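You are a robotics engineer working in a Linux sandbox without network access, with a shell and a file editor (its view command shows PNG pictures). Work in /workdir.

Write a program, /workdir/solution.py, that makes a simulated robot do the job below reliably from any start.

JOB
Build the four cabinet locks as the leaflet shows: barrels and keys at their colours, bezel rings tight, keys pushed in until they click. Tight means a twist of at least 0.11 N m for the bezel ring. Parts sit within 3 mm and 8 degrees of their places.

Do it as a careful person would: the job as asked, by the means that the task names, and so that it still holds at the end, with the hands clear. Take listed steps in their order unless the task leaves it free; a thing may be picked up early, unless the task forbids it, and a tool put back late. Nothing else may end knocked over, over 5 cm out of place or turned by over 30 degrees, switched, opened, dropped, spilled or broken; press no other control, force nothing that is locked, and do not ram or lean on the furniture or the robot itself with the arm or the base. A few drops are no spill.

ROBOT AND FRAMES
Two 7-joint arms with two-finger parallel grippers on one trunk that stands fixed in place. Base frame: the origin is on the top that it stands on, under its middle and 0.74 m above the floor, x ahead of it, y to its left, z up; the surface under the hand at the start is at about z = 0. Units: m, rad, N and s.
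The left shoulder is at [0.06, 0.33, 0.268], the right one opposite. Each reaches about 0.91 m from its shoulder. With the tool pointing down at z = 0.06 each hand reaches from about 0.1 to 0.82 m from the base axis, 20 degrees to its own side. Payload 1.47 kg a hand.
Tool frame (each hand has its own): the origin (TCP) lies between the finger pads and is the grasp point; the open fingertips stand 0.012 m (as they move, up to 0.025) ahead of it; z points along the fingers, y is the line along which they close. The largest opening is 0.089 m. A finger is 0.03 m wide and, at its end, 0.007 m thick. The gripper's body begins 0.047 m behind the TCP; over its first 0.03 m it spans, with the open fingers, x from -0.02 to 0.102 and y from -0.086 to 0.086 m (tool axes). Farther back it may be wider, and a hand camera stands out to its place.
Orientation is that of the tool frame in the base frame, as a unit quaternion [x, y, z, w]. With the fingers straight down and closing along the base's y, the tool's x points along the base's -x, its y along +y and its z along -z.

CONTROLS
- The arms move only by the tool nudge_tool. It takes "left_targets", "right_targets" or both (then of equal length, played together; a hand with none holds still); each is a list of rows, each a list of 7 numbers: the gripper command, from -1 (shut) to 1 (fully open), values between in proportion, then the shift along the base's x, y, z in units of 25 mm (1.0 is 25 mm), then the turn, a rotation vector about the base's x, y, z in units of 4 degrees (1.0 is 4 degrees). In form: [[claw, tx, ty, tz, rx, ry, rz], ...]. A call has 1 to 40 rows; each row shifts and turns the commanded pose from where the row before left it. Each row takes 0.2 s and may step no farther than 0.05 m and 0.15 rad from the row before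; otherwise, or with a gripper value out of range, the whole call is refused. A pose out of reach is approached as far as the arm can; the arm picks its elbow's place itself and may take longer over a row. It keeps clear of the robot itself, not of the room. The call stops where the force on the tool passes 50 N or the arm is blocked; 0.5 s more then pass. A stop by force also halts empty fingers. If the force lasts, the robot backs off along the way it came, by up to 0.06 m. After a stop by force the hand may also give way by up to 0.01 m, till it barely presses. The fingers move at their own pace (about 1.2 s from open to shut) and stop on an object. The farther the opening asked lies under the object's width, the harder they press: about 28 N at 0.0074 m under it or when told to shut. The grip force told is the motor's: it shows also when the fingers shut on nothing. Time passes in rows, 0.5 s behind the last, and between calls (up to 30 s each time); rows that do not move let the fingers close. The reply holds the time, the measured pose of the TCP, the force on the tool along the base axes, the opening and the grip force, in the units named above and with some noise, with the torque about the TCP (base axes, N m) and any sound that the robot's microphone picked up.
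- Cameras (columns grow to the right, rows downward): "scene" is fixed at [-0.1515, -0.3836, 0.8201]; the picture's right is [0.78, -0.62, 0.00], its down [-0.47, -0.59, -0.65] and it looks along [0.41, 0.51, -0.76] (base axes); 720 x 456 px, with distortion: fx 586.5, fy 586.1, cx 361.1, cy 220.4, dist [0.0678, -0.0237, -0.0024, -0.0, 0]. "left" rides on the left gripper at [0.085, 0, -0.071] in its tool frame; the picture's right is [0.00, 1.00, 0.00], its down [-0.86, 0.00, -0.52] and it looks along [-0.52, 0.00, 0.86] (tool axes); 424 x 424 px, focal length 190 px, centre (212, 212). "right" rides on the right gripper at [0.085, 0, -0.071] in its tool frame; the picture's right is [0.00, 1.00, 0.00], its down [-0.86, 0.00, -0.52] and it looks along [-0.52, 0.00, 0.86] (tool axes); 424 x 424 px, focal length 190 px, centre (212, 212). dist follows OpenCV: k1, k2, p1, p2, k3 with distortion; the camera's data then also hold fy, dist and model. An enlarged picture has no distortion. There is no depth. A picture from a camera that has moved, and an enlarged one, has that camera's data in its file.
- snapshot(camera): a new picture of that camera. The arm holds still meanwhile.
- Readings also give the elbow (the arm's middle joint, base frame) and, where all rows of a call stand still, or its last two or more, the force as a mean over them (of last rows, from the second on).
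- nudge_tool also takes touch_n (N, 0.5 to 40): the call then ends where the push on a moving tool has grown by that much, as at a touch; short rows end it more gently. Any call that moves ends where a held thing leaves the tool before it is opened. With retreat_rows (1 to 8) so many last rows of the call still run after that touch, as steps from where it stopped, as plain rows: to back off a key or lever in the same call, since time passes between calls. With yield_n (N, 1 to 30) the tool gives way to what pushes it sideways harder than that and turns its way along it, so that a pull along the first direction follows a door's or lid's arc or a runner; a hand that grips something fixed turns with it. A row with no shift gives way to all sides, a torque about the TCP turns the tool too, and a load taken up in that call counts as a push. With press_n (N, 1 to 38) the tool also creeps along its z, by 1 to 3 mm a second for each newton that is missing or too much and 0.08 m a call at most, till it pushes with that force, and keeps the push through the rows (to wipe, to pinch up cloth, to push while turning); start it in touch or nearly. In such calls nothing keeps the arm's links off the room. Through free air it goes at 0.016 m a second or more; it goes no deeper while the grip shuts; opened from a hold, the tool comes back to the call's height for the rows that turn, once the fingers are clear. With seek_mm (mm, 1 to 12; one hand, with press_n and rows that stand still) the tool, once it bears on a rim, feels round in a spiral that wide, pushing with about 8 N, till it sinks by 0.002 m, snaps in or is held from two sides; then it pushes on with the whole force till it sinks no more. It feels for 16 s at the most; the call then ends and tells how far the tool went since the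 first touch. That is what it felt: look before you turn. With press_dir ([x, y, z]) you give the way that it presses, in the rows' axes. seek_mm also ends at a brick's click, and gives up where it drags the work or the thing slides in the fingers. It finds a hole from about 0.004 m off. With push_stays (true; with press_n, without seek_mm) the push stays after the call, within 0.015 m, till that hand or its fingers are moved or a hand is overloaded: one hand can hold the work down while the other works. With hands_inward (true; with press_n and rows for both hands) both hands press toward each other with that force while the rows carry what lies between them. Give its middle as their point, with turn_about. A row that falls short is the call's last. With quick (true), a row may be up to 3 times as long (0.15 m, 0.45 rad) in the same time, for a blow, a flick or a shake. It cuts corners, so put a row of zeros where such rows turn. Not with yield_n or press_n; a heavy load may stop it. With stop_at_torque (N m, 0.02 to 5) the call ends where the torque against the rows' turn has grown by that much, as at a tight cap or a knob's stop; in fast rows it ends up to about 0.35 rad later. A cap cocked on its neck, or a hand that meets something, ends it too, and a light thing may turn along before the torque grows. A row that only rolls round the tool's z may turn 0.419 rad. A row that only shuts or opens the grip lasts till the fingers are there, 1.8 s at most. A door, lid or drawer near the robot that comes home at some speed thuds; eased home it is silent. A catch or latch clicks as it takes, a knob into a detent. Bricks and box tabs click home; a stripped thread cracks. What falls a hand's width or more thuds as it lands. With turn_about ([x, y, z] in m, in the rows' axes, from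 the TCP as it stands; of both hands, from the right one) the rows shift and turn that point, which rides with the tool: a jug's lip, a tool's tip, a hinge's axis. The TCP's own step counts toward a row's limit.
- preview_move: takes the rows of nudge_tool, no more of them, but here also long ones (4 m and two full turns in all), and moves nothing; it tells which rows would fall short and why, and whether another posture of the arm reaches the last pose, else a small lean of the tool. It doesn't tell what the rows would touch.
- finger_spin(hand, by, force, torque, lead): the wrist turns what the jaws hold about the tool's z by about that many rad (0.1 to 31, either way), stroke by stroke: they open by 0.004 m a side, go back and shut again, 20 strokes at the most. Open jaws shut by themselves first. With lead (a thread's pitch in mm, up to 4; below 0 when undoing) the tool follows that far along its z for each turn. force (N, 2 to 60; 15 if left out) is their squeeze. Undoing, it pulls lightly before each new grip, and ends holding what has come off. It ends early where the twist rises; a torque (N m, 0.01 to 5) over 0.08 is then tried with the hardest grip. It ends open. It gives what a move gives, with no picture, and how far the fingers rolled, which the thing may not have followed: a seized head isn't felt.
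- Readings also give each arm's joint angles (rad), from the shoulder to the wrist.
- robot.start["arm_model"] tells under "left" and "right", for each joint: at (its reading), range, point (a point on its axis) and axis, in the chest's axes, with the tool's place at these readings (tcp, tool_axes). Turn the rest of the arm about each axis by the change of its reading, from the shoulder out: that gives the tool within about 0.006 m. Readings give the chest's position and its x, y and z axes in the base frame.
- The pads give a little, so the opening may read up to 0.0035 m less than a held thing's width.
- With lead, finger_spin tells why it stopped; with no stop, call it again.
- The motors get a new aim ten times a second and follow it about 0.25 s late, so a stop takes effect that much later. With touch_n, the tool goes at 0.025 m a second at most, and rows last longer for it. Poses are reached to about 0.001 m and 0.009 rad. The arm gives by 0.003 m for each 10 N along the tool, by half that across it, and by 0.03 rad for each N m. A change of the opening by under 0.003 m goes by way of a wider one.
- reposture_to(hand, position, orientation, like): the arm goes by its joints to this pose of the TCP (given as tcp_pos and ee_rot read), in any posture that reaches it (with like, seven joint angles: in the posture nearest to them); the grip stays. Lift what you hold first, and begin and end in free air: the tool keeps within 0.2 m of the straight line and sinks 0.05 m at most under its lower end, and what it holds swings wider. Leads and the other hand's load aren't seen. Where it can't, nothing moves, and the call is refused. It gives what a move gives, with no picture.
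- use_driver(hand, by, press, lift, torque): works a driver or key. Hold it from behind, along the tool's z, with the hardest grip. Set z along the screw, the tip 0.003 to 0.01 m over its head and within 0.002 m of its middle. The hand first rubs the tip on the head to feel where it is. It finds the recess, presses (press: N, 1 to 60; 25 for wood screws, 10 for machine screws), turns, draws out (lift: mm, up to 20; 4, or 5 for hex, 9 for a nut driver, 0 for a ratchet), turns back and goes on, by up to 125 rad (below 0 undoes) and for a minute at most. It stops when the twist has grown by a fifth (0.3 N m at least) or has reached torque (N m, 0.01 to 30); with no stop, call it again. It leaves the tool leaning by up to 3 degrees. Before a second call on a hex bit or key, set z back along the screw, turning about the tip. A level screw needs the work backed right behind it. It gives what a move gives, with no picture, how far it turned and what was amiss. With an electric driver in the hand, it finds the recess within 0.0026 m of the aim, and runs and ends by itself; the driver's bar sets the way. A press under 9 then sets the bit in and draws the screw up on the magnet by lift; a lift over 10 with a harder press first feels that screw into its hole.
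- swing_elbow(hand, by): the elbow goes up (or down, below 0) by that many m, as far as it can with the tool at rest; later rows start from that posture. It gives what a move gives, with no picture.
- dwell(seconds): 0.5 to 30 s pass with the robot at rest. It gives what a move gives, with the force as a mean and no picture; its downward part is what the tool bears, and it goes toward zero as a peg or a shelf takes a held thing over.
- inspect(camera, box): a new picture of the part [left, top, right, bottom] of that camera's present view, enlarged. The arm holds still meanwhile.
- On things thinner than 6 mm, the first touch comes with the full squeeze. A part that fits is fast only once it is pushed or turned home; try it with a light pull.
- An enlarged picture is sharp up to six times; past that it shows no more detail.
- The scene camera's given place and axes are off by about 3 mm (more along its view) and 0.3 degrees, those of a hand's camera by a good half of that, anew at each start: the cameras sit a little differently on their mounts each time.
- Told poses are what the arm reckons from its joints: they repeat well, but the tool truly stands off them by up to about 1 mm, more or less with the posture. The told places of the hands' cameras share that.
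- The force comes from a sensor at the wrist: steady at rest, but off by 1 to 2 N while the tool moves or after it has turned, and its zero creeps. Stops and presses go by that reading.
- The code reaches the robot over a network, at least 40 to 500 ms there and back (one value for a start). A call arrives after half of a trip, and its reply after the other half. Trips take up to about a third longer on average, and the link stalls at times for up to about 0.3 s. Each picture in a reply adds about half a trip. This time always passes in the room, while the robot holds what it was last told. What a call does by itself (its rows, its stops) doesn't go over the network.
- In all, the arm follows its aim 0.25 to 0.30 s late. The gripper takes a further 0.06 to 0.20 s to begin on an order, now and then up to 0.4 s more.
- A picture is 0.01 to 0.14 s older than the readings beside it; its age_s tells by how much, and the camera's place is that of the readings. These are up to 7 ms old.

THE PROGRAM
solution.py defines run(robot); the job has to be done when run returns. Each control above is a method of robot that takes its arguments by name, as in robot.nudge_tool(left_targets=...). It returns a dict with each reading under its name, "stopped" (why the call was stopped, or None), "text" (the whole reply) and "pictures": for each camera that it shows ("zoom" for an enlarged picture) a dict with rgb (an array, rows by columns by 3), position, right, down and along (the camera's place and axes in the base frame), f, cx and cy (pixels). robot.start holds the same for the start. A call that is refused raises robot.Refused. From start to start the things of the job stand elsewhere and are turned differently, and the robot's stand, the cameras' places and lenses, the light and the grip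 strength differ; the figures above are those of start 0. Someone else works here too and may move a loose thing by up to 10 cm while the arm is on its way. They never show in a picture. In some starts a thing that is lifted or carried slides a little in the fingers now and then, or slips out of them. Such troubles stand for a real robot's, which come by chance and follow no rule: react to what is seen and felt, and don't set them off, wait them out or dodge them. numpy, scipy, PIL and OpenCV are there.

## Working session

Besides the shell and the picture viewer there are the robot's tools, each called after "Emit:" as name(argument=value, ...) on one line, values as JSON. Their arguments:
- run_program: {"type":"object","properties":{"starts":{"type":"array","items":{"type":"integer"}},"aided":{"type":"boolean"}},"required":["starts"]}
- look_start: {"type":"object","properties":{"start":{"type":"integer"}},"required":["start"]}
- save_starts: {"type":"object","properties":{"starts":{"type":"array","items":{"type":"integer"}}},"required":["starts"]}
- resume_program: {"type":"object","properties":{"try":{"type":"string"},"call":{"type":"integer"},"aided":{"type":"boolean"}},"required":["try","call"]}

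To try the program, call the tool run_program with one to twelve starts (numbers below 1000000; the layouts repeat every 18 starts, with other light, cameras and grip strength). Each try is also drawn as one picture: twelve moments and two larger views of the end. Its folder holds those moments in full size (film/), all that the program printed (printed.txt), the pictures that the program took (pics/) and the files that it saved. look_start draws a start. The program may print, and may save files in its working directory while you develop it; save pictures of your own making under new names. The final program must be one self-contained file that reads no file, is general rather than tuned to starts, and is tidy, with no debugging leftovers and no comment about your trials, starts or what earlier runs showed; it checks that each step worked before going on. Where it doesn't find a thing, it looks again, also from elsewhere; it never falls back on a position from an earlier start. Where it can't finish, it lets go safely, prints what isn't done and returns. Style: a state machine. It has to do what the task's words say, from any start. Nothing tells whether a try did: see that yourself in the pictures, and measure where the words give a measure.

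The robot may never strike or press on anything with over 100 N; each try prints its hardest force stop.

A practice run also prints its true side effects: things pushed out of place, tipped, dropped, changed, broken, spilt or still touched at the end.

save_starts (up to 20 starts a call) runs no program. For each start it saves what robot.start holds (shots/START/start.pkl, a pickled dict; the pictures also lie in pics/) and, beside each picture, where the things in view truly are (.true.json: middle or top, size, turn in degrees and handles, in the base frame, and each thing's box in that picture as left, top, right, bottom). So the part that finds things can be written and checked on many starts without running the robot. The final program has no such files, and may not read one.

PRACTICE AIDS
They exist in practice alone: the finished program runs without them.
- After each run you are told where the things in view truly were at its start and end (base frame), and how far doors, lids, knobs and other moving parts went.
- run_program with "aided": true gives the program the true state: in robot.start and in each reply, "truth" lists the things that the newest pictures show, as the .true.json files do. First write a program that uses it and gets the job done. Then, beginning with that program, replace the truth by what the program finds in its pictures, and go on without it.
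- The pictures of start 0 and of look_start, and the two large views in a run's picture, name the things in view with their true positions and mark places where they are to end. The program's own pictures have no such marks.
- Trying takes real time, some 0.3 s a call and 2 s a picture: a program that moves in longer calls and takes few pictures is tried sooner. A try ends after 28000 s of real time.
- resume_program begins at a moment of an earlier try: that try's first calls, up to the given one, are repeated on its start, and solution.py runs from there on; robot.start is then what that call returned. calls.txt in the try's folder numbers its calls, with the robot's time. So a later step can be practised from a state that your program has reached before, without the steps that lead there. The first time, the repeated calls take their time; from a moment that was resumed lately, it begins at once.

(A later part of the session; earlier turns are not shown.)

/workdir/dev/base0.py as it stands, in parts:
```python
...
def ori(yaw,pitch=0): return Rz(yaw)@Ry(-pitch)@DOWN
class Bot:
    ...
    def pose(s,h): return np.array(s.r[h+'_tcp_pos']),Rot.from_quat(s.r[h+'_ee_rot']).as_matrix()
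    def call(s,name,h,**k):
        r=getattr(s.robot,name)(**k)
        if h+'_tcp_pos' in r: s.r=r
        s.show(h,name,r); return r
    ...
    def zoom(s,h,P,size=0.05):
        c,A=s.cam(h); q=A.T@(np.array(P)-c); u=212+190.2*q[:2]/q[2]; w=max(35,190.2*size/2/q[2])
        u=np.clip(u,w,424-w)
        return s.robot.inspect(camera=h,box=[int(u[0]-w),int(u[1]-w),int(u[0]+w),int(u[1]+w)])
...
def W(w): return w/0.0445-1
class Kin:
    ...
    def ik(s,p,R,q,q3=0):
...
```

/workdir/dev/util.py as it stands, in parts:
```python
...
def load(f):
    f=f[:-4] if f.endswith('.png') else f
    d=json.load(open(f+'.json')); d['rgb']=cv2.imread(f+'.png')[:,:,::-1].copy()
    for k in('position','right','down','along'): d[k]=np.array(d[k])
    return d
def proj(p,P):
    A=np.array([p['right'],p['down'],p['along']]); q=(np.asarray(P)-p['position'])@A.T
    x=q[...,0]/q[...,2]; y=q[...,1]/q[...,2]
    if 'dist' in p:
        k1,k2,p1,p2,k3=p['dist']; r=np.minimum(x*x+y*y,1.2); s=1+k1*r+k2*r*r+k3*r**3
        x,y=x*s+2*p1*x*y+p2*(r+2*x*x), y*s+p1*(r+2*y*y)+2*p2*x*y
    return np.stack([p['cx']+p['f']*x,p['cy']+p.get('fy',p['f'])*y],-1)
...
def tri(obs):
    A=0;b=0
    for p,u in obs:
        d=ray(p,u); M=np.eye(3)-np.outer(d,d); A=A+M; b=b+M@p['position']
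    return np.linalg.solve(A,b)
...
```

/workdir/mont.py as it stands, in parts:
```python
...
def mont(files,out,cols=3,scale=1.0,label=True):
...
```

```bash
cd /workdir; d=$(ls -d runs/* | tail -1); cat $d/printed.txt | cut -c1-520 | head -72; ls $d $d/pics
```

```text
want [-0.069  -0.6459  0.      2.5443 -0.      1.2432 -1.6399]
2.1 reposture_to left [0.3499, 0.3504, 0.25] [90.16 -0.16 -0.  ] F [0.0, 0.1, 0.1] T [-0.06, 0.01, -0.08] w 0.0888 0.0 None []
   q [-0.08, -0.648, 0.01, 2.545, 0.005, 1.243, -1.644] fk err [-0.     -0.0005  0.0003]
want [-0.2366 -0.368   0.      2.8149  0.      0.6946 -1.8075]
4.7 reposture_to right [0.3497, -0.3999, 0.0997] [-89.92   0.16  -0.32] F [0.6, 0.6, -0.2] T [-0.1, 0.06, 0.0] w 0.0888 0.1 None []
   q [-0.227, -0.363, -0.012, 2.812, -0.003, 0.7, -1.806] fk err [-0.0005  0.     -0.0006]
6.9 nudge_tool right [0.3502, -0.4002, 0.0352] [-90.16   0.     0.32] F [0.2, 0.8, -0.2] T [-0.12, 0.0, 0.0] w 0.0888 0.0 None []
12.8 nudge_tool right [0.3506, -0.4003, 0.0125] [-90.16   0.     0.32] F [0.5, -0.1, -0.1] T [0.0, 0.06, 0.0] w 0.0888 0.0 stopped in row 25 (right hand): the force on the tool changed by as much as was asked; the commanded pose now lies on the row's line, as far along as the tool got ["stopped in row 25 (right hand): the force on the tool changed by as much as was asked; the commanded pose now lies on the row's line, as far along as the tool got"]
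14.2 nudge_tool right [0.3497, -0.4002, 0.0221] [-90.16   0.     0.32] F [-0.5, -0.4, -0.2] T [0.07, -0.06, 0.01] w 0.0888 0.1 None []
16.2 nudge_tool right [0.3504, -0.4, 0.0358] [-89.92   0.    -0.16] F [0.4, 0.0, -0.4] T [0.0, 0.06, -0.01] w 0.06 0.1 None []
20.4 nudge_tool right [0.3509, -0.4002, 0.021] [-89.92   0.    -0.16] F [-0.5, -0.3, 0.7] T [0.04, -0.05, 0.0] w 0.06 0.1 stopped in row 16 (right hand): the force on the tool changed by as much as was asked; the commanded pose now lies on the row's line, as far along as the tool got ["stopped in row 16 (right hand): the force on the tool changed by as much as was asked; the commanded pose now lies on the row's line, as far along as the tool got"]
21.6 nudge_tool right [0.3501, -0.4, 0.0307] [-89.92   0.     0.  ] F [-0.1, -0.2, 0.3] T [0.03, -0.01, 0.0] w 0.06 0.0 None []
23.6 nudge_tool right [0.3502, -0.4001, 0.0353] [-89.92   0.    -0.16] F [-0.2, -0.2, -0.1] T [0.03, -0.03, 0.0] w 0.0399 0.1 None []
27.1 nudge_tool right [0.3507, -0.4002, 0.024] [-89.92   0.    -0.16] F [0.0, 0.0, 0.3] T [0.0, 0.0, 0.01] w 0.0399 0.0 stopped in row 13 (right hand): the force on the tool changed by as much as was asked; the commanded pose now lies on the row's line, as far along as the tool got ["stopped in row 13 (right hand): the force on the tool changed by as much as was asked; the commanded pose now lies on the row's line, as far along as the tool got"]
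28.3 nudge_tool right [0.3504, -0.4002, 0.0338] [-89.92   0.    -0.16] F [0.4, -0.3, 0.4] T [0.05, 0.06, 0.0] w 0.0399 0.1 None []
30.3 nudge_tool right [0.3504, -0.4, 0.0351] [-89.92   0.    -0.16] F [0.0, -0.4, -0.2] T [0.05, 0.01, 0.0] w 0.03 0.1 None []
33.7 nudge_tool right [0.3505, -0.4001, 0.0247] [-89.92   0.    -0.16] F [0.5, 0.4, 0.3] T [-0.06, 0.07, 0.0] w 0.03 0.1 stopped in row 12 (right hand): the force on the tool changed by as much as was asked; the commanded pose now lies on the row's line, as far along as the tool got ["stopped in row 12 (right hand): the force on the tool changed by as much as was asked; the commanded pose now lies on the row's line, as far along as the tool got"]
34.9 nudge_tool right [0.35, -0.4, 0.0345] [-89.92   0.    -0.16] F [0.4, 0.4, 0.4] T [-0.06, 0.06, 0.0] w 0.03 0.2 None []
36.8 nudge_tool right [0.3499, -0.4, 0.0354] [-89.84  -0.08   0.41] F [-0.1, 0.5, 0.5] T [-0.07, -0.02, 0.0] w 0.0201 0.0 None []
40.3 nudge_tool right [0.35, -0.3998, 0.0254] [-89.84  -0.08   0.41] F [0.1, 0.1, 0.0] T [-0.02, 0.0, 0.0] w 0.0201 0.0 stopped in row 12 (right hand): the force on the tool changed by as much as was asked; the commanded pose now lies on the row's line, as far along as the tool got ["stopped in row 12 (right hand): the force on the tool changed by as much as was asked; the commanded pose now lies on the row's line, as far along as the tool got"]
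41.5 nudge_tool right [0.3496, -0.3998, 0.035] [-89.84  -0.     0.49] F [0.5, 0.2, 0.0] T [-0.02, 0.07, 0.0] w 0.0201 0.0 None []
43.5 nudge_tool right [0.3499, -0.3998, 0.0349] [-90.4   -0.    -0.16] F [0.2, -0.1, -0.3] T [0.02, 0.02, 0.0] w 0.0099 0.0 None []
47.1 nudge_tool right [0.3509, -0.3997, 0.0248] [-90.4   -0.    -0.16] F [0.3, 0.3, 0.7] T [-0.04, 0.06, 0.0] w 0.0099 0.0 stopped in row 13 (right hand): the force on the tool changed by as much as was asked; the commanded pose now lies on the row's line, as far along as the tool got ["stopped in row 13 (right hand): the force on the tool changed by as much as was asked; the commanded pose now lies on the row's line, as far along as the tool got"]
48.3 nudge_tool right [0.3504, -0.3999, 0.0347] [-90.4   -0.    -0.16] F [-0.3, 0.0, -0.1] T [0.0, -0.04, -0.01] w 0.0099 0.1 None []
50.2 nudge_tool right [0.3505, -0.3999, 0.0356] [-89.84   0.    -0.16] F [0.0, 0.2, 0.3] T [-0.04, 0.0, 0.0] w 0.0 22.2 None []
53.8 nudge_tool right [0.3498, -0.3999, 0.0242] [-89.84   0.    -0.16] F [0.3, -0.2, -0.2] T [0.03, 0.04, 0.01] w 0.0 22.5 stopped in row 13 (right hand): the force on the tool changed by as much as was asked; the commanded pose now lies on the row's line, as far along as the tool got ["stopped in row 13 (right hand): the force on the tool changed by as much as was asked; the commanded pose now lies on the row's line, as far along as the tool got"]
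54.9 nudge_tool right [0.3496, -0.3997, 0.034] [-89.84   0.    -0.16] F [-0.2, -0.3, -0.3] T [0.04, -0.02, 0.0] w 0.0 22.3 None []
56.5 nudge_tool right [0.3494, -0.3996, 0.1205] [-89.84   0.     0.  ] F [0.3, 0.1, -0.4] T [-0.01, 0.05, 0.01] w 0.0 22.3 None []
59.2 nudge_tool right [0.3003, -0.1007, 0.1194] [-89.84  -0.08  -0.08] F [0.2, 0.4, -0.1] T [-0.06, 0.03, 0.01] w 0.0 23.0 None []
   q [0.215, -0.34, 0.562, 2.676, 0.257, 0.777, -1.009] fk err [-0.0006 -0.0005 -0.0002]
60.3 nudge_tool right [0.3003, -0.1007, 0.1193] [-89.84   0.    -0.16] F [0.0, 0.1, -0.5] T [-0.02, 0.0, 0.01] w 0.0 22.1 None []
63.7 nudge_tool right [0.3013, 0.0999, 0.1213] [179.77  -0.34   0.34] F [0.4, -0.6, -0.5] T [0.09, 0.04, 0.01] w 0.0 22.7 None []
   q [0.293, 0.305, 0.805, 2.091, -0.286, 0.864, 1.269] fk err [-0.0003 -0.0004 -0.0002]
64.9 nudge_tool right [0.3004, 0.0997, 0.1201] [180.    -0.34   0.23] F [-0.2, -0.3, -0.4] T [0.04, -0.03, 0.01] w 0.0 22.6 None []
70.4 nudge_tool right [0.2999, 0.1001, 0.1206] [ 0.   -0.11 -0.11] F [-1.3, 0.1, -0.1] T [-0.01, -0.16, 0.01] w 0.0 22.1 None []
   q [-0.122, 0.691, 1.342, 2.054, -0.791, 1.065, -1.531] fk err [-0.0003  0.0002 -0.0001]
71.6 nudge_tool right [0.3006, 0.0998, 0.1191] [-0.11 -0.11 -0.23] F [-0.3, 0.2, -0.2] T [-0.01, -0.01, 0.0] w 0.0 22.4 None []
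75.2 nudge_tool right [0.2509, -0.2503, 0.1207] [-0.11  0.23 -0.  ] F [-1.0, -0.1, -0.2] T [0.03, -0.12, 0.0] w 0.0 23.2 None []
   q [-1.848, 1.358, 2.192, 2.972, -0.923, 1.459, -1.986] fk err [-0.0005  0.0002  0.    ]
76.3 nudge_tool right [0.2505, -0.2504, 0.1196] [-0.11  0.23 -0.  ] F [-1.1, 0.1, -0.2] T [-0.01, -0.13, 0.0] w 0.0 23.3 None []
81.7 nudge_tool right [0.2503, -0.2505, 0.1196] [-170.13   -0.24    0.09] F [0.5, -0.4, -0.1] T [0.06, 0.07, 0.01] w 0.0 22.8 None []
   q [-2.313, 0.986, 2.623, 3.035, -0.487, 1.084, 0.597] fk err [-0.0002 -0.0003 -0.0002]
82.8 nudge_tool right [0.2503, -0.2504, 0.1197] [-169.9    -0.25    0.21] F [0.6, -0.3, -0.1] T [0.04, 0.07, 0.01] w 0.0 22.7 None []
85.9 nudge_tool right [0.1501, 0.0998, 0.1198] [-169.9    -0.01    0.11] F [0.3, 0.0, -0.3] T [0.0, 0.04, 0.0] w 0.0 22.7 None []
   q [-1.246, -0.065, 2.608, 2.313, 0.047, 0.775, 1.154] fk err [-0.0002 -0.0004 -0.0004]
87.9 nudge_tool right [0.1504, 0.0994, 0.1199] [-169.9    0.     0. ] F [0.2, 0.1, 0.1] T [-0.02, 0.03, 0.01] w 0.0 22.7 None []
91.9 nudge_tool right [0.35, -0.4011, 0.1198] [-90.     0.32  -0.16] F [-0.1, 0.1, -0.5] T [-0.01, 0.0, 0.01] w 0.0 22.4 None []
   q [-2.117, 1.171, 1.943, 2.686, -1.063, 1.368, -0.979] fk err [ 0.0001 -0.0001  0.0003]
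PREV right [0.021, 0.224, 0.04] {'text': 'right hand would fall short: row 2, 3 (row 2: the arm would meet the other arm; short by 0.124 m and 0.07 rad; no clear posture reaches the last pose from here; it does with the tool turned by [0.524, 0.0, 0.0] rad about the base axes)'} ['stopped', 'text', 'right hand would fall short', 'truth', 'pictures']
PREV left [0.021, 0.224, 0.04] {'text': "left hand would fall short: row 2, 3 (row 2: the arm would meet the robot's body; short by 0.085 m and 0.07 rad; no clear posture reaches the last pose from here)"} ['stopped', 'text', 'left hand would fall short', 'truth', 'pictures']
PREV right [0.061, 0.215, 0.04] {'text': 'right hand would fall short: row 2, 3 (row 2: the arm would meet the other arm; short by 0.084 m and 0.07 rad; no clear posture reaches the last pose from here; it does with the tool turned by [0.524, 0.0, 0.0] rad about the base axes)'} ['stopped', 'text', 'right hand would fall short', 'truth', 'pictures']
PREV left [0.061, 0.215, 0.04] {'text': "left hand would fall short: row 2, 3 (row 2: the arm would meet the robot's body; short by 0.047 m and 0.035 rad; no clear posture reaches the last pose from here)"} ['stopped', 'text', 'left hand would fall short', 'truth', 'pictures']
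PREV right [0.065, 0.134, 0.04] {'text': 'every row is in reach'} ['stopped', 'text', 'every row is in reach', 'truth', 'pictures']
PREV left [0.065, 0.134, 0.04] {'text': 'every row is in reach'} ['stopped', 'text', 'every row is in reach', 'truth', 'pictures']
PREV right [0.072, 0.098, 0.04] {'text': 'every row is in reach'} ['stopped', 'text', 'every row is in reach', 'truth', 'pictures']
PREV left [0.072, 0.098, 0.04] {'text': 'every row is in reach'} ['stopped', 'text', 'every row is in reach', 'truth', 'pictures']
PREV right [0.078, 0.015, 0.04] {'text': 'every row is in reach'} ['stopped', 'text', 'every row is in reach', 'truth', 'pictures']
PREV left [0.078, 0.015, 0.04] {'text': 'every row is in reach'} ['stopped', 'text', 'every row is in reach', 'truth', 'pictures']
PREV right [0.076, -0.071, 0.04] {'text': 'every row is in reach'} ['stopped', 'text', 'every row is in reach', 'truth', 'pictures']
PREV left [0.076, -0.071, 0.04] {'text': 'every row is in reach'} ['stopped', 'text', 'every row is in reach', 'truth', 'pictures']
PREV right [0.083, -0.217, 0.04] {'text': "right hand would fall short: row 2, 3 (row 2: the arm would meet the robot's body; short by 0.072 m and 0.07 rad; no clear posture reaches the last pose from here; it does with the tool turned by [-0.192, -0.192, 0.0] rad about the base axes)"} ['stopped', 'text', 'right hand would fall short', 'truth', 'pictures']
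PREV left [0.083, -0.217, 0.04] {'text': "left hand would fall short: row 2, 3 (row 2: the arm would meet the robot's body; short by 0.042 m and 0.035 rad; no clear posture reaches the last pose from here)"} ['stopped', 'text', 'left hand would fall short', 'truth', 'pictures']
want [-0.2196 -0.3261  0.      2.7774  1.3471  1.5472 -2.8274]
102.2 reposture_to right [0.3502, -0.1503, 0.25] [-26.06  67.12  65.64] F [-0.3, 0.2, 0.3] T [-0.02, 0.05, -0.01] w 0.0 22.3 None []
   q [-0.23, -0.325, 0.01, 2.775, 1.346, 1.552, -2.829] fk err [-0.0003  0.0004  0.0003]
105.4 nudge_tool right [0.3501, -0.1503, 0.2496] [-26.02  67.19  65.74] F [-0.3, 0.2, 0.1] T [0.01, 0.05, -0.01] w 0.0399 0.1 None []
109.2 nudge_tool right [0.3501, -0.1503, 0.2496] [-26.02  67.19  65.74] F [-0.7, 0.3, 0.0] T [0.02, 0.04, -0.06] w 0.0 22.5 None []
want [-0.2195 -0.3261  0.      2.7772  1.3472  1.5473 -1.2563]
112.8 reposture_to right [0.3501, -0.15, 0.2495] [-179.97   20.35  -80.19] F [0.0, 0.3, -0.5] T [0.06, 0.01, 0.04] w 0.0 22.4 None []
   q [-0.211, -0.323, -0.009, 2.775, 1.346, 1.545, -1.253] fk err [ 0.0006 -0.0004  0.0005]
116.0 nudge_tool right [0.3502, -0.15, 0.2495] [-179.88   20.43  -80.17] F [-0.3, -0.2, -0.3] T [0.06, 0.01, 0.0] w 0.0399 0.0 None []
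119.6 nudge_tool right [0.3502, -0.15, 0.2495] [-179.88   20.43  -80.17] F [-0.4, -0.3, -0.4] T [0.07, 0.0, -0.01] w 0.0 22.4 None []
runs/005_start13:
calls.txt
film
film.png
pics
poses.pkl
printed.txt
solution.py

runs/005_start13/pics:
000_left.json
000_left.png
000_right.json
000_right.png
000_scene.json
000_scene.png
070_zoom.json
070_zoom.png
073_zoom.json
073_zoom.png
077_zoom.json
077_zoom.png
079_zoom.json
079_zoom.png
```

```bash
cd /workdir; cat > /tmp/a.py <<'E'
import sys; sys.path[:0]=['/workdir/dev','/workdir']
from util import *; from mont import mont
d='runs/005_start13/'; poses=pickle.load(open(d+'poses.pkl','rb')); fs=sorted(glob.glob(d+'pics/*zoom.png')); ims=[]
for k in (0,1,2):
    p=load(fs[k]); t,R=poses[k]; s=0.0004
    A,Z=np.meshgrid(np.arange(-0.12,0.12,s),np.arange(-0.26,0.04,s))
    u=proj(p,t+A[...,None]*R[:,1 if k<2 else 0]+Z[...,None]*R[:,2]).astype(np.float32)
    o=cv2.remap(p['rgb'][:,:,::-1],u[...,0]-.5,u[...,1]-.5,cv2.INTER_LINEAR); o=(255*(o/255.)**0.6).astype(np.uint8)
    for j in range(0,750,50):
        cv2.line(o,(j,0),(j,750),(0,200,200),1); cv2.putText(o,f'{-120+j*.4:.0f}',(j,12),0,.4,(0,0,255)); cv2.line(o,(0,j),(800,j),(0,200,200),1); cv2.putText(o,f'{-260+j*.4:.0f}',(0,j),0,.4,(0,0,255))
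    ims.append(o)
mont(ims,'pics/a.png',3)
E
python3 /tmp/a.py
```

```text
(no output)
```

View /workdir/pics/a.png

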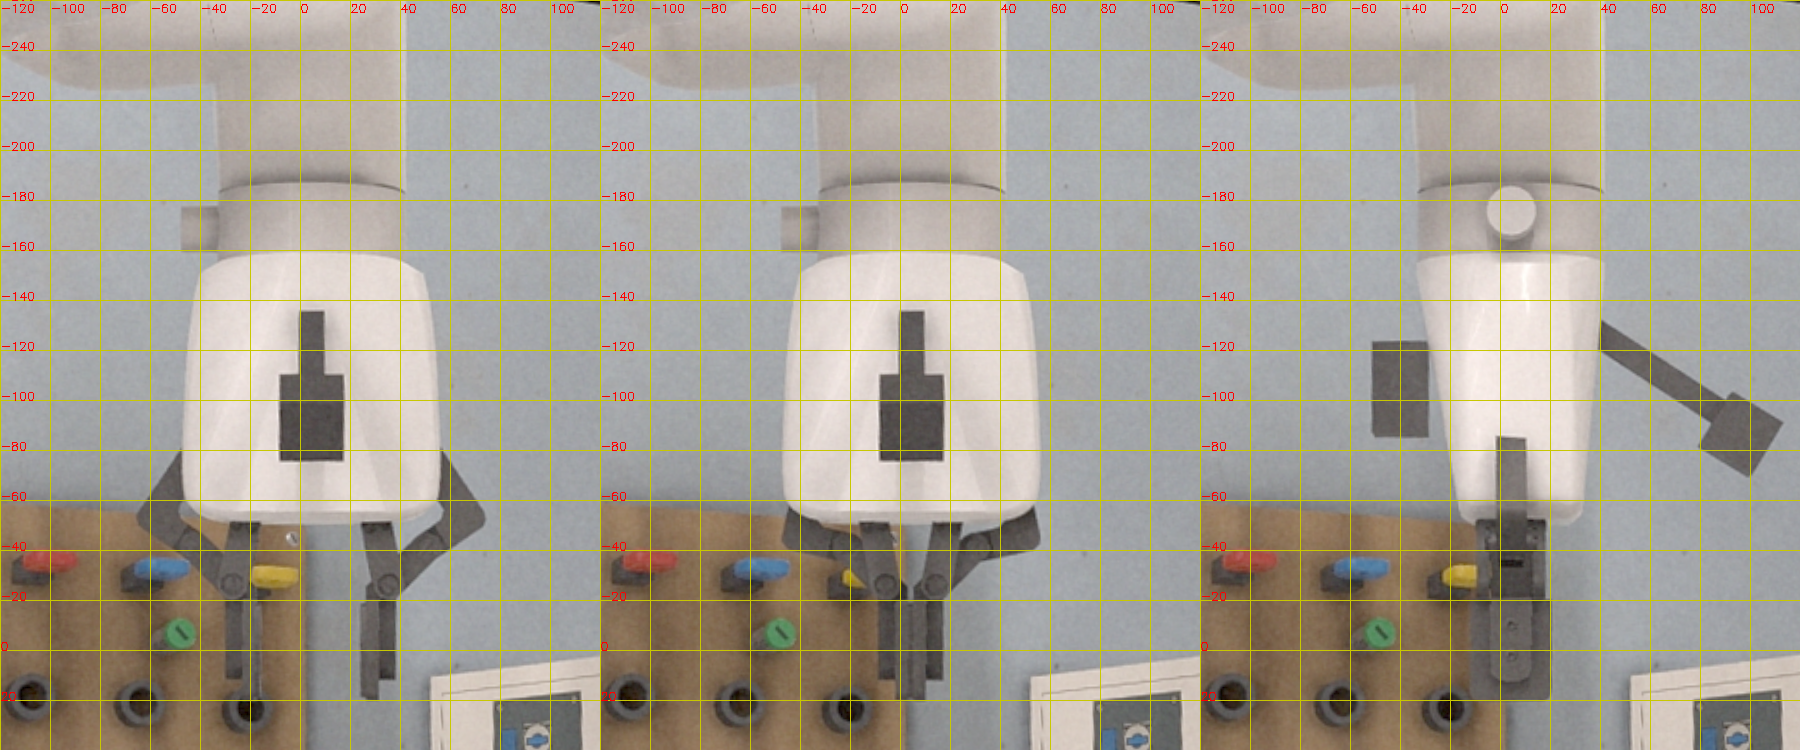

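```bash
cd /workdir; cat >> dev/util.py <<'E'
def plane(p,o,a,b,ra,rb,s,grid=0.005,gam=0.8):
    A,B=np.meshgrid(np.arange(ra[0],ra[1],s),np.arange(rb[0],rb[1],s))
    u=proj(p,np.array(o)+A[...,None]*np.array(a)+B[...,None]*np.array(b)).astype(np.float32)
    im=cv2.remap(p['rgb'][:,:,::-1],u[...,0]-.5,u[...,1]-.5,cv2.INTER_CUBIC); im=(255*(im/255.)**gam).astype(np.uint8)
    if grid:
        ov=im.copy()
        for v in np.arange(np.ceil(ra[0]/grid),ra[1]/grid)*grid:
            j=int(round((v-ra[0])/s)); cv2.line(ov,(j,0),(j,3000),(0,255,255),1); cv2.putText(im,f'{v*1000:.0f}',(j,12),0,.4,(0,0,255))
        for v in np.arange(np.ceil(rb[0]/grid),rb[1]/grid)*grid:
            j=int(round((v-rb[0])/s)); cv2.line(ov,(0,j),(3000,j),(0,255,255),1); cv2.putText(im,f'{v*1000:.0f}',(0,j),0,.4,(0,0,255))
        im=cv2.addWeighted(im,.75,ov,.25,0)
    return im
E
cat > /tmp/a.py <<'E'
import sys; sys.path[:0]=['/workdir/dev','/workdir']
from util import *; from mont import mont
L=lambda n: load(f'runs/004_start2/pics/{n:03d}_zoom')
print('nest corner',tri([(L(31),(1044-848,899-848)),(L(33),(1473-1272,964-848)),(L(35),(91,243))]), tri([(L(31),(1047-848,1154-848)),(L(33),(1475-1272,1135-848)),(L(35),(295,242))]))
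print('nest2 corner',tri([(L(38),(621-424,49)),(L(40),(1046-848,113)),(L(43),(1363-1272,237))]), tri([(L(38),(625-424,305)),(L(40),(1048-848,283)),(L(43),(1567-1272,238))]))
c=tri([(L(5),(213,221)),(L(8),(638-424,280)),(L(11),(1064-848,288))]); print('housing top',c)
kb=tri([(L(55),(1496-1272,692-424)),(L(57),(223,1141-848)),(L(60),(642-424,1132-848))]); print('barrel top',kb)
ims=[plane(L(5),c,[0,1,0],[1,0,0],(-.02,.02),(-.02,.02),0.00007,.002),
plane(L(31),[0.25,0.131,0.022],[0,1,0],[1,0,0],(-.02,.02),(-.02,.02),0.00007,.002),
plane(L(21),[0.328,0.002,0.013],[0,1,0],[.985,0,-.174],(-.02,.02),(-.02,.02),0.00007,.002),
plane(L(55),kb,[0,1,0],[1,0,0],(-.01,.01),(-.01,.01),0.000035,.001),
plane(L(57),kb,[.97,-.22,0],[0,0,-1],(-.025,.025),(-.008,.042),0.0000875,.002),
plane(L(67),[0.357,-0.216,0.008],[1,0,0],[0,0,-1],(-.03,.03),(-.06,.0),0.000105,.005)]
mont(ims,'pics/a.png',3)
E
python3 /tmp/a.py
```

```text
nest corner [0.2311 0.1158 0.0228] [0.2608 0.116  0.0227]
nest2 corner [0.2312 0.0599 0.0232] [0.261  0.0601 0.0229]
housing top [0.357  0.1092 0.0365]
barrel top [ 0.3346 -0.083   0.0365]
```

View /workdir/pics/a.png

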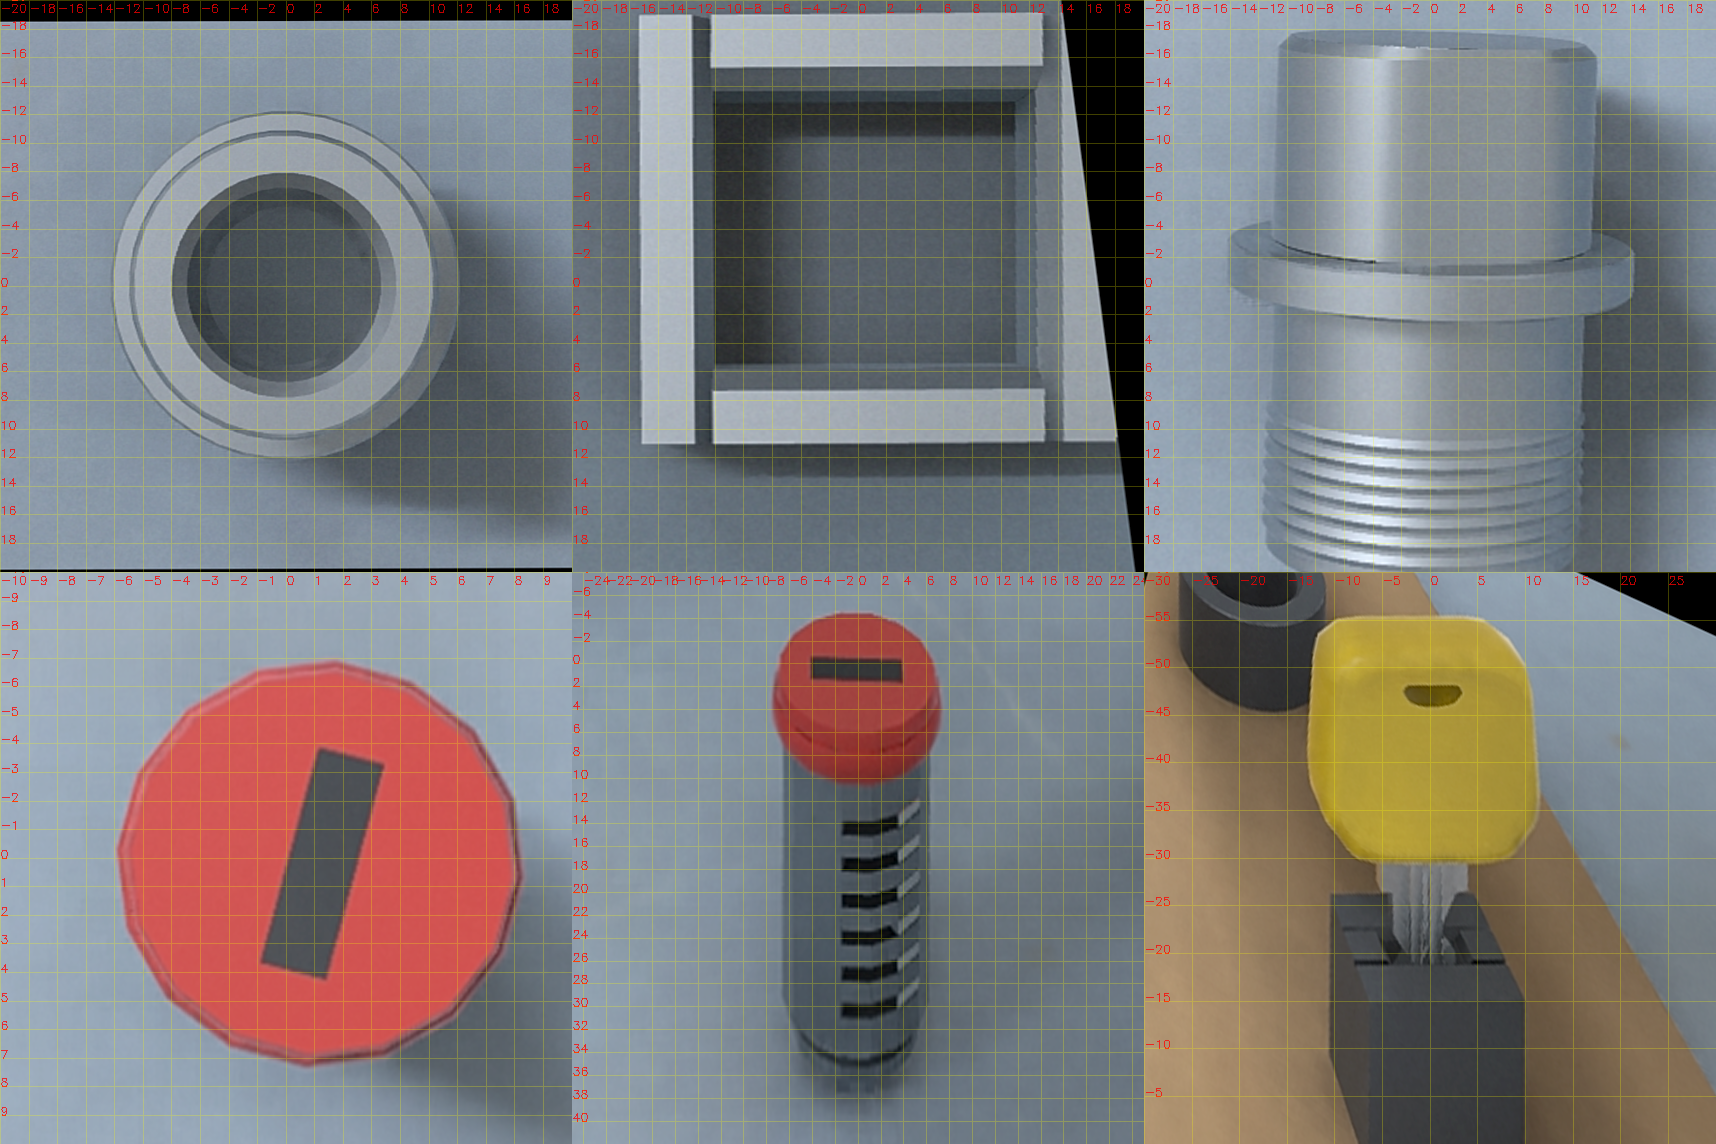

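```bash
cd /workdir; cat >> dev/base0.py <<'E'
class Arm:
    def __init__(s,b,h):
        s.b=b;s.h=h;s.robot=b.robot
        try: s.K=Kin(b.robot.start,h)
        except KeyError: print('no arm_model'); s.K=Kin(pickle.load(open('/workdir/shots/0/start.pkl','rb')),h)
        s.sync()
    def sync(s): s.p,s.R=s.b.pose(s.h)
    def rep(s,p,R,q3=0):
        h=s.h; p=np.array(p,float); d=p[:2]-s.K.pt[0,:2]; az=np.arctan2(d[1],d[0])*s.K.ax[0,2]
        q=s.K.ik(p,R,[az,0,0,2.3,0,0.8,0],q3); q[6]=(q[6]+np.pi)%(2*np.pi)-np.pi
        r=s.b.call('reposture_to',h,hand=h,position=p.tolist(),orientation=Rot.from_matrix(R).as_quat().tolist(),like=q.tolist()); s.p,s.R=p,R; return r
    def go(s,p=None,R=None,w=None,z=None,step=0.03,hold=0,rstep=0.14,**k):
        p=s.p.copy() if p is None else np.array(p,float); R=s.R if R is None else R
        if z is not None: p[2]=z
        if w is not None: s.b.g[s.h]=W(w)
        g=s.b.g[s.h]; dp=p-s.p; rv=Rot.from_matrix(R@s.R.T).as_rotvec()
        n=int(max(1,np.ceil(np.linalg.norm(dp)/step),np.ceil(np.linalg.norm(rv)/rstep)))
        rows=np.array([[g,*(dp/n/0.025),*(np.degrees(rv)/n/4)]]*n+[[g,0,0,0,0,0,0]]*hold).tolist()
        r=s.b.call('nudge_tool',s.h,**{s.h+'_targets':rows},**k); s.p,s.R=p,R
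        if r['stopped'] or 'press_n' in k: s.p[2]=s.b.pose(s.h)[0][2]
        return r
    def zoom(s,P,size=0.06): return s.b.zoom(s.h,P,size)
def scene(robot,P,w=38):
    sc=pickle.load(open('/workdir/shots/%d/start.pkl'%START,'rb'))['pictures']['scene'] if 'scene' not in robot.start['pictures'] else robot.start['pictures']['scene']
    q=np.array([sc['right'],sc['down'],sc['along']])@(np.array(P)-sc['position']); u=np.array([sc['cx'],sc['cy']])+sc['f']*q[:2]/q[2]
    r=robot.inspect(camera='scene',box=[int(u[0]-w*1.5),int(u[1]-w),int(u[0]+w*1.5),int(u[1]+w)])
    for t in r.get('truth',[]):
        if np.linalg.norm(np.array(t['centre'][:2])-P[:2])<0.03: print('      T',t['name'],t['centre'],t['yaw'],t['tilt'],t['foot_top_z'])
E
cat dev/base0.py - > solution.py <<'E'
START=0
def run(robot):
    b=Bot(robot); L=Arm(b,'left'); A=Arm(b,'right')
    L.rep([0.35,0.38,0.25],ori(90))
    N=np.array([0.296,0.1325,0.04])
    A.rep([0.128,0.055,0.12],ori(-125-90+0)); A.go(w=0.04); A.zoom([0.128,0.055,0.02]); A.go(z=0.045); A.go(w=0); A.go(z=0.12); A.zoom([0.128,0.055,0.095])
    A.rep([*N[:2],0.12],ori(-90)); A.zoom([*N[:2],0.02])
    for i in range(6): A.go(A.p+[0.0002,0.0002,0])
    for i in range(6): A.go(A.p-[0.0002,0.0002,0])
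    A.go(z=0.072); A.go(z=0.05,step=0.002,touch_n=6); scene(robot,N); A.go(w=0.034); A.go(z=0.12); A.zoom(N)
    A.rep([0.432,-0.04,0.12],ori(6-90)); A.zoom([0.432,-0.04,0.02]); A.go(z=0.052); A.go(w=0); A.go(z=0.12); A.zoom([0.432,-0.04,0.09])
    A.rep([*N[:2],0.12],ori(0)); A.go(z=0.1); A.go(z=0.06,step=0.002,touch_n=6); scene(robot,N); A.go(w=0.03); A.go(z=0.12); A.zoom(N); scene(robot,N)
    A.go(w=0); A.go(z=0.08); A.go(z=0.06,step=0.002,touch_n=12); A.go(z=0.12,w=0.045); scene(robot,N)
    A.rep([0.3,-0.3,0.2],ori(-90))
    L.rep([0.329,0.27,0.12],ori(90)); L.go(w=0.045); L.zoom([0.329,0.27,0.02]); L.go(z=0.036); L.go(w=0); L.go(z=0.12); L.zoom([0.329,0.27,0.1])
    L.rep([*N[:2],0.12],ori(90)); L.go(z=0.08); L.go(z=0.055,step=0.002,touch_n=5); scene(robot,N)
    b.call('finger_spin','left',hand='left',by=6.3,lead=1.0,torque=0.15); scene(robot,N)
    b.call('finger_spin','left',hand='left',by=20,lead=1.0,torque=0.15); scene(robot,N)
    L.sync(); L.go(w=0.045); L.go(z=0.12); L.zoom(N); scene(robot,N)
E
```

```text
(no output)
```

Emit:
run_program(starts=[0], aided=true)

```text
start 0: the program ran to its end; ended at 168 s after 67 calls; force stops 0; side effects: none; picture: runs/006_start0/film.png
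truly, at the start (base frame, m): lock housing middle [0.098, 0.161, 0.018], turned 153.0 degrees; red barrel middle [0.432, -0.04, 0.017], turned 6.0 degrees; lock housing middle [0.128, 0.055, 0.018], turned -35.0 degrees; yellow barrel middle [0.267, -0.17, 0.025], turned -22.0 degrees; lock housing middle [0.302, 0.39, 0.018], turned 40.0 degrees; green barrel middle [0.475, 0.038, 0.017], turned -180.0 degrees; lock housing middle [0.466, 0.094, 0.018], turned 85.0 degrees; blue barrel middle [0.311, -0.059, 0.027], turned 39.0 degrees; bezel ring middle [0.216, 0.306, 0.015], turned -115.0 degrees; red key middle [0.299, -0.216, 0.033], turned -90.0 degrees; bezel ring middle [0.329, 0.27, 0.015], turned 171.0 degrees; yellow key middle [0.407, -0.216, 0.033], turned -90.0 degrees; bezel ring middle [0.352, 0.147, 0.012], turned -161.0 degrees; green key middle [0.245, -0.216, 0.033], turned -90.0 degrees; bezel ring middle [0.396, 0.301, 0.015], turned 33.0 degrees; blue key middle [0.353, -0.216, 0.033], turned -90.0 degrees
truly, at the end (base frame, m): lock housing middle [0.098, 0.161, 0.018], turned 153.0 degrees; red barrel middle [0.296, 0.133, 0.032], turned 85.0 degrees; lock housing middle [0.296, 0.133, 0.028], turned 87.0 degrees; yellow barrel middle [0.267, -0.17, 0.025], turned -22.0 degrees; lock housing middle [0.302, 0.39, 0.018], turned 40.0 degrees; green barrel middle [0.475, 0.038, 0.017], turned -180.0 degrees; lock housing middle [0.466, 0.094, 0.018], turned 85.0 degrees; blue barrel middle [0.311, -0.059, 0.027], turned 39.0 degrees; bezel ring middle [0.216, 0.306, 0.015], turned -115.0 degrees; red key middle [0.299, -0.216, 0.033], turned -90.0 degrees; bezel ring middle [0.296, 0.133, 0.045], turned 168.0 degrees; yellow key middle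 [0.407, -0.216, 0.033], turned -90.0 degrees; bezel ring middle [0.352, 0.147, 0.012], turned -161.0 degrees; green key middle [0.245, -0.216, 0.033], turned -90.0 degrees; bezel ring middle [0.396, 0.301, 0.015], turned 33.0 degrees; blue key middle [0.353, -0.216, 0.033], turned -90.0 degrees
[-0.8, 1.4, 1.1] T [-0.23, -0.12, 0.02] w 0.045 0.0 None []
70.0 nudge_tool left [0.329, 0.2701, 0.0357] [89.84  0.08  0.08] F [-1.3, 1.5, 1.1] T [-0.25, -0.17, 0.02] w 0.0285 27.6 None []
71.3 nudge_tool left [0.3287, 0.27, 0.1197] [89.84  0.08  0.08] F [-1.2, 1.3, 0.7] T [-0.22, -0.19, 0.01] w 0.0285 27.9 None []
73.0 reposture_to left [0.296, 0.1325, 0.1202] [89.84  0.08  0.08] F [-0.8, 1.7, 0.8] T [-0.27, -0.1, 0.02] w 0.0285 28.1 None []
74.1 nudge_tool left [0.2961, 0.1322, 0.0797] [89.92  0.08  0.08] F [-1.0, 1.7, 0.9] T [-0.27, -0.13, 0.02] w 0.0285 28.0 None []
76.2 nudge_tool left [0.2963, 0.1325, 0.0695] [89.84  0.08  0.08] F [-0.1, 0.0, 0.2] T [0.0, -0.03, 0.0] w 0.0285 28.1 stopped in row 8 (left hand): the force on the tool changed by as much as was asked; the commanded pose now lies on the row's line, as far along as the tool got ["stopped in row 8 (left hand): the force on the tool changed by as much as was asked; the commanded pose now lies on the row's line, as far along as the tool got"]
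      T red barrel [0.296, 0.133, 0.032] 88.0 0 [0.015, 0.049]
      T lock housing [0.296, 0.133, 0.028] 90.0 0 [0.01, 0.045]
      T bezel ring [0.296, 0.133, 0.048] 171.0 0 [0.042, 0.055]
104.9 finger_spin left [0.2957, 0.1319, 0.0683] [88.87 -0.33 -0.32] F [0.1, -0.2, 0.1] T [0.02, 0.02, 0.0] w 0.0437 0.0 None ['fingers rolled: 6.301', 'strokes: 4']
      T red barrel [0.296, 0.133, 0.032] 84.0 0 [0.015, 0.049]
      T lock housing [0.296, 0.132, 0.028] 86.0 0 [0.01, 0.045]
      T bezel ring [0.296, 0.132, 0.047] 170.0 0 [0.041, 0.054]
164.7 finger_spin left [0.2959, 0.1316, 0.0654] [138.27   0.55  -0.82] F [-0.4, 0.2, 0.3] T [-0.04, -0.06, -0.01] w 0.0431 0.0 the twist at the wrist rose to the torque asked for ['fingers rolled: 12.374', 'strokes: 7', 'stopped: the twist at the wrist rose to the torque asked for']
      T red barrel [0.296, 0.133, 0.032] 85.0 0 [0.015, 0.049]
      T lock housing [0.296, 0.133, 0.028] 87.0 0 [0.01, 0.045]
      T bezel ring [0.296, 0.133, 0.045] 168.0 0 [0.038, 0.051]
166.4 nudge_tool left [0.2959, 0.1316, 0.0653] [138.27   0.55  -0.82] F [-0.4, 0.0, 0.5] T [-0.02, -0.07, 0.0] w 0.0453 0.1 None []
167.5 nudge_tool left [0.2959, 0.132, 0.1195] [138.27   0.69  -0.76] F [-0.5, -0.2, 0.1] T [0.01, -0.07, -0.01] w 0.0453 0.0 None []
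      T red barrel [0.296, 0.133, 0.032] 85.0 0 [0.015, 0.049]
      T lock housing [0.296, 0.133, 0.028] 87.0 0 [0.01, 0.045]
      T bezel ring [0.296, 0.133, 0.045] 168.0 0 [0.038, 0.051]
```

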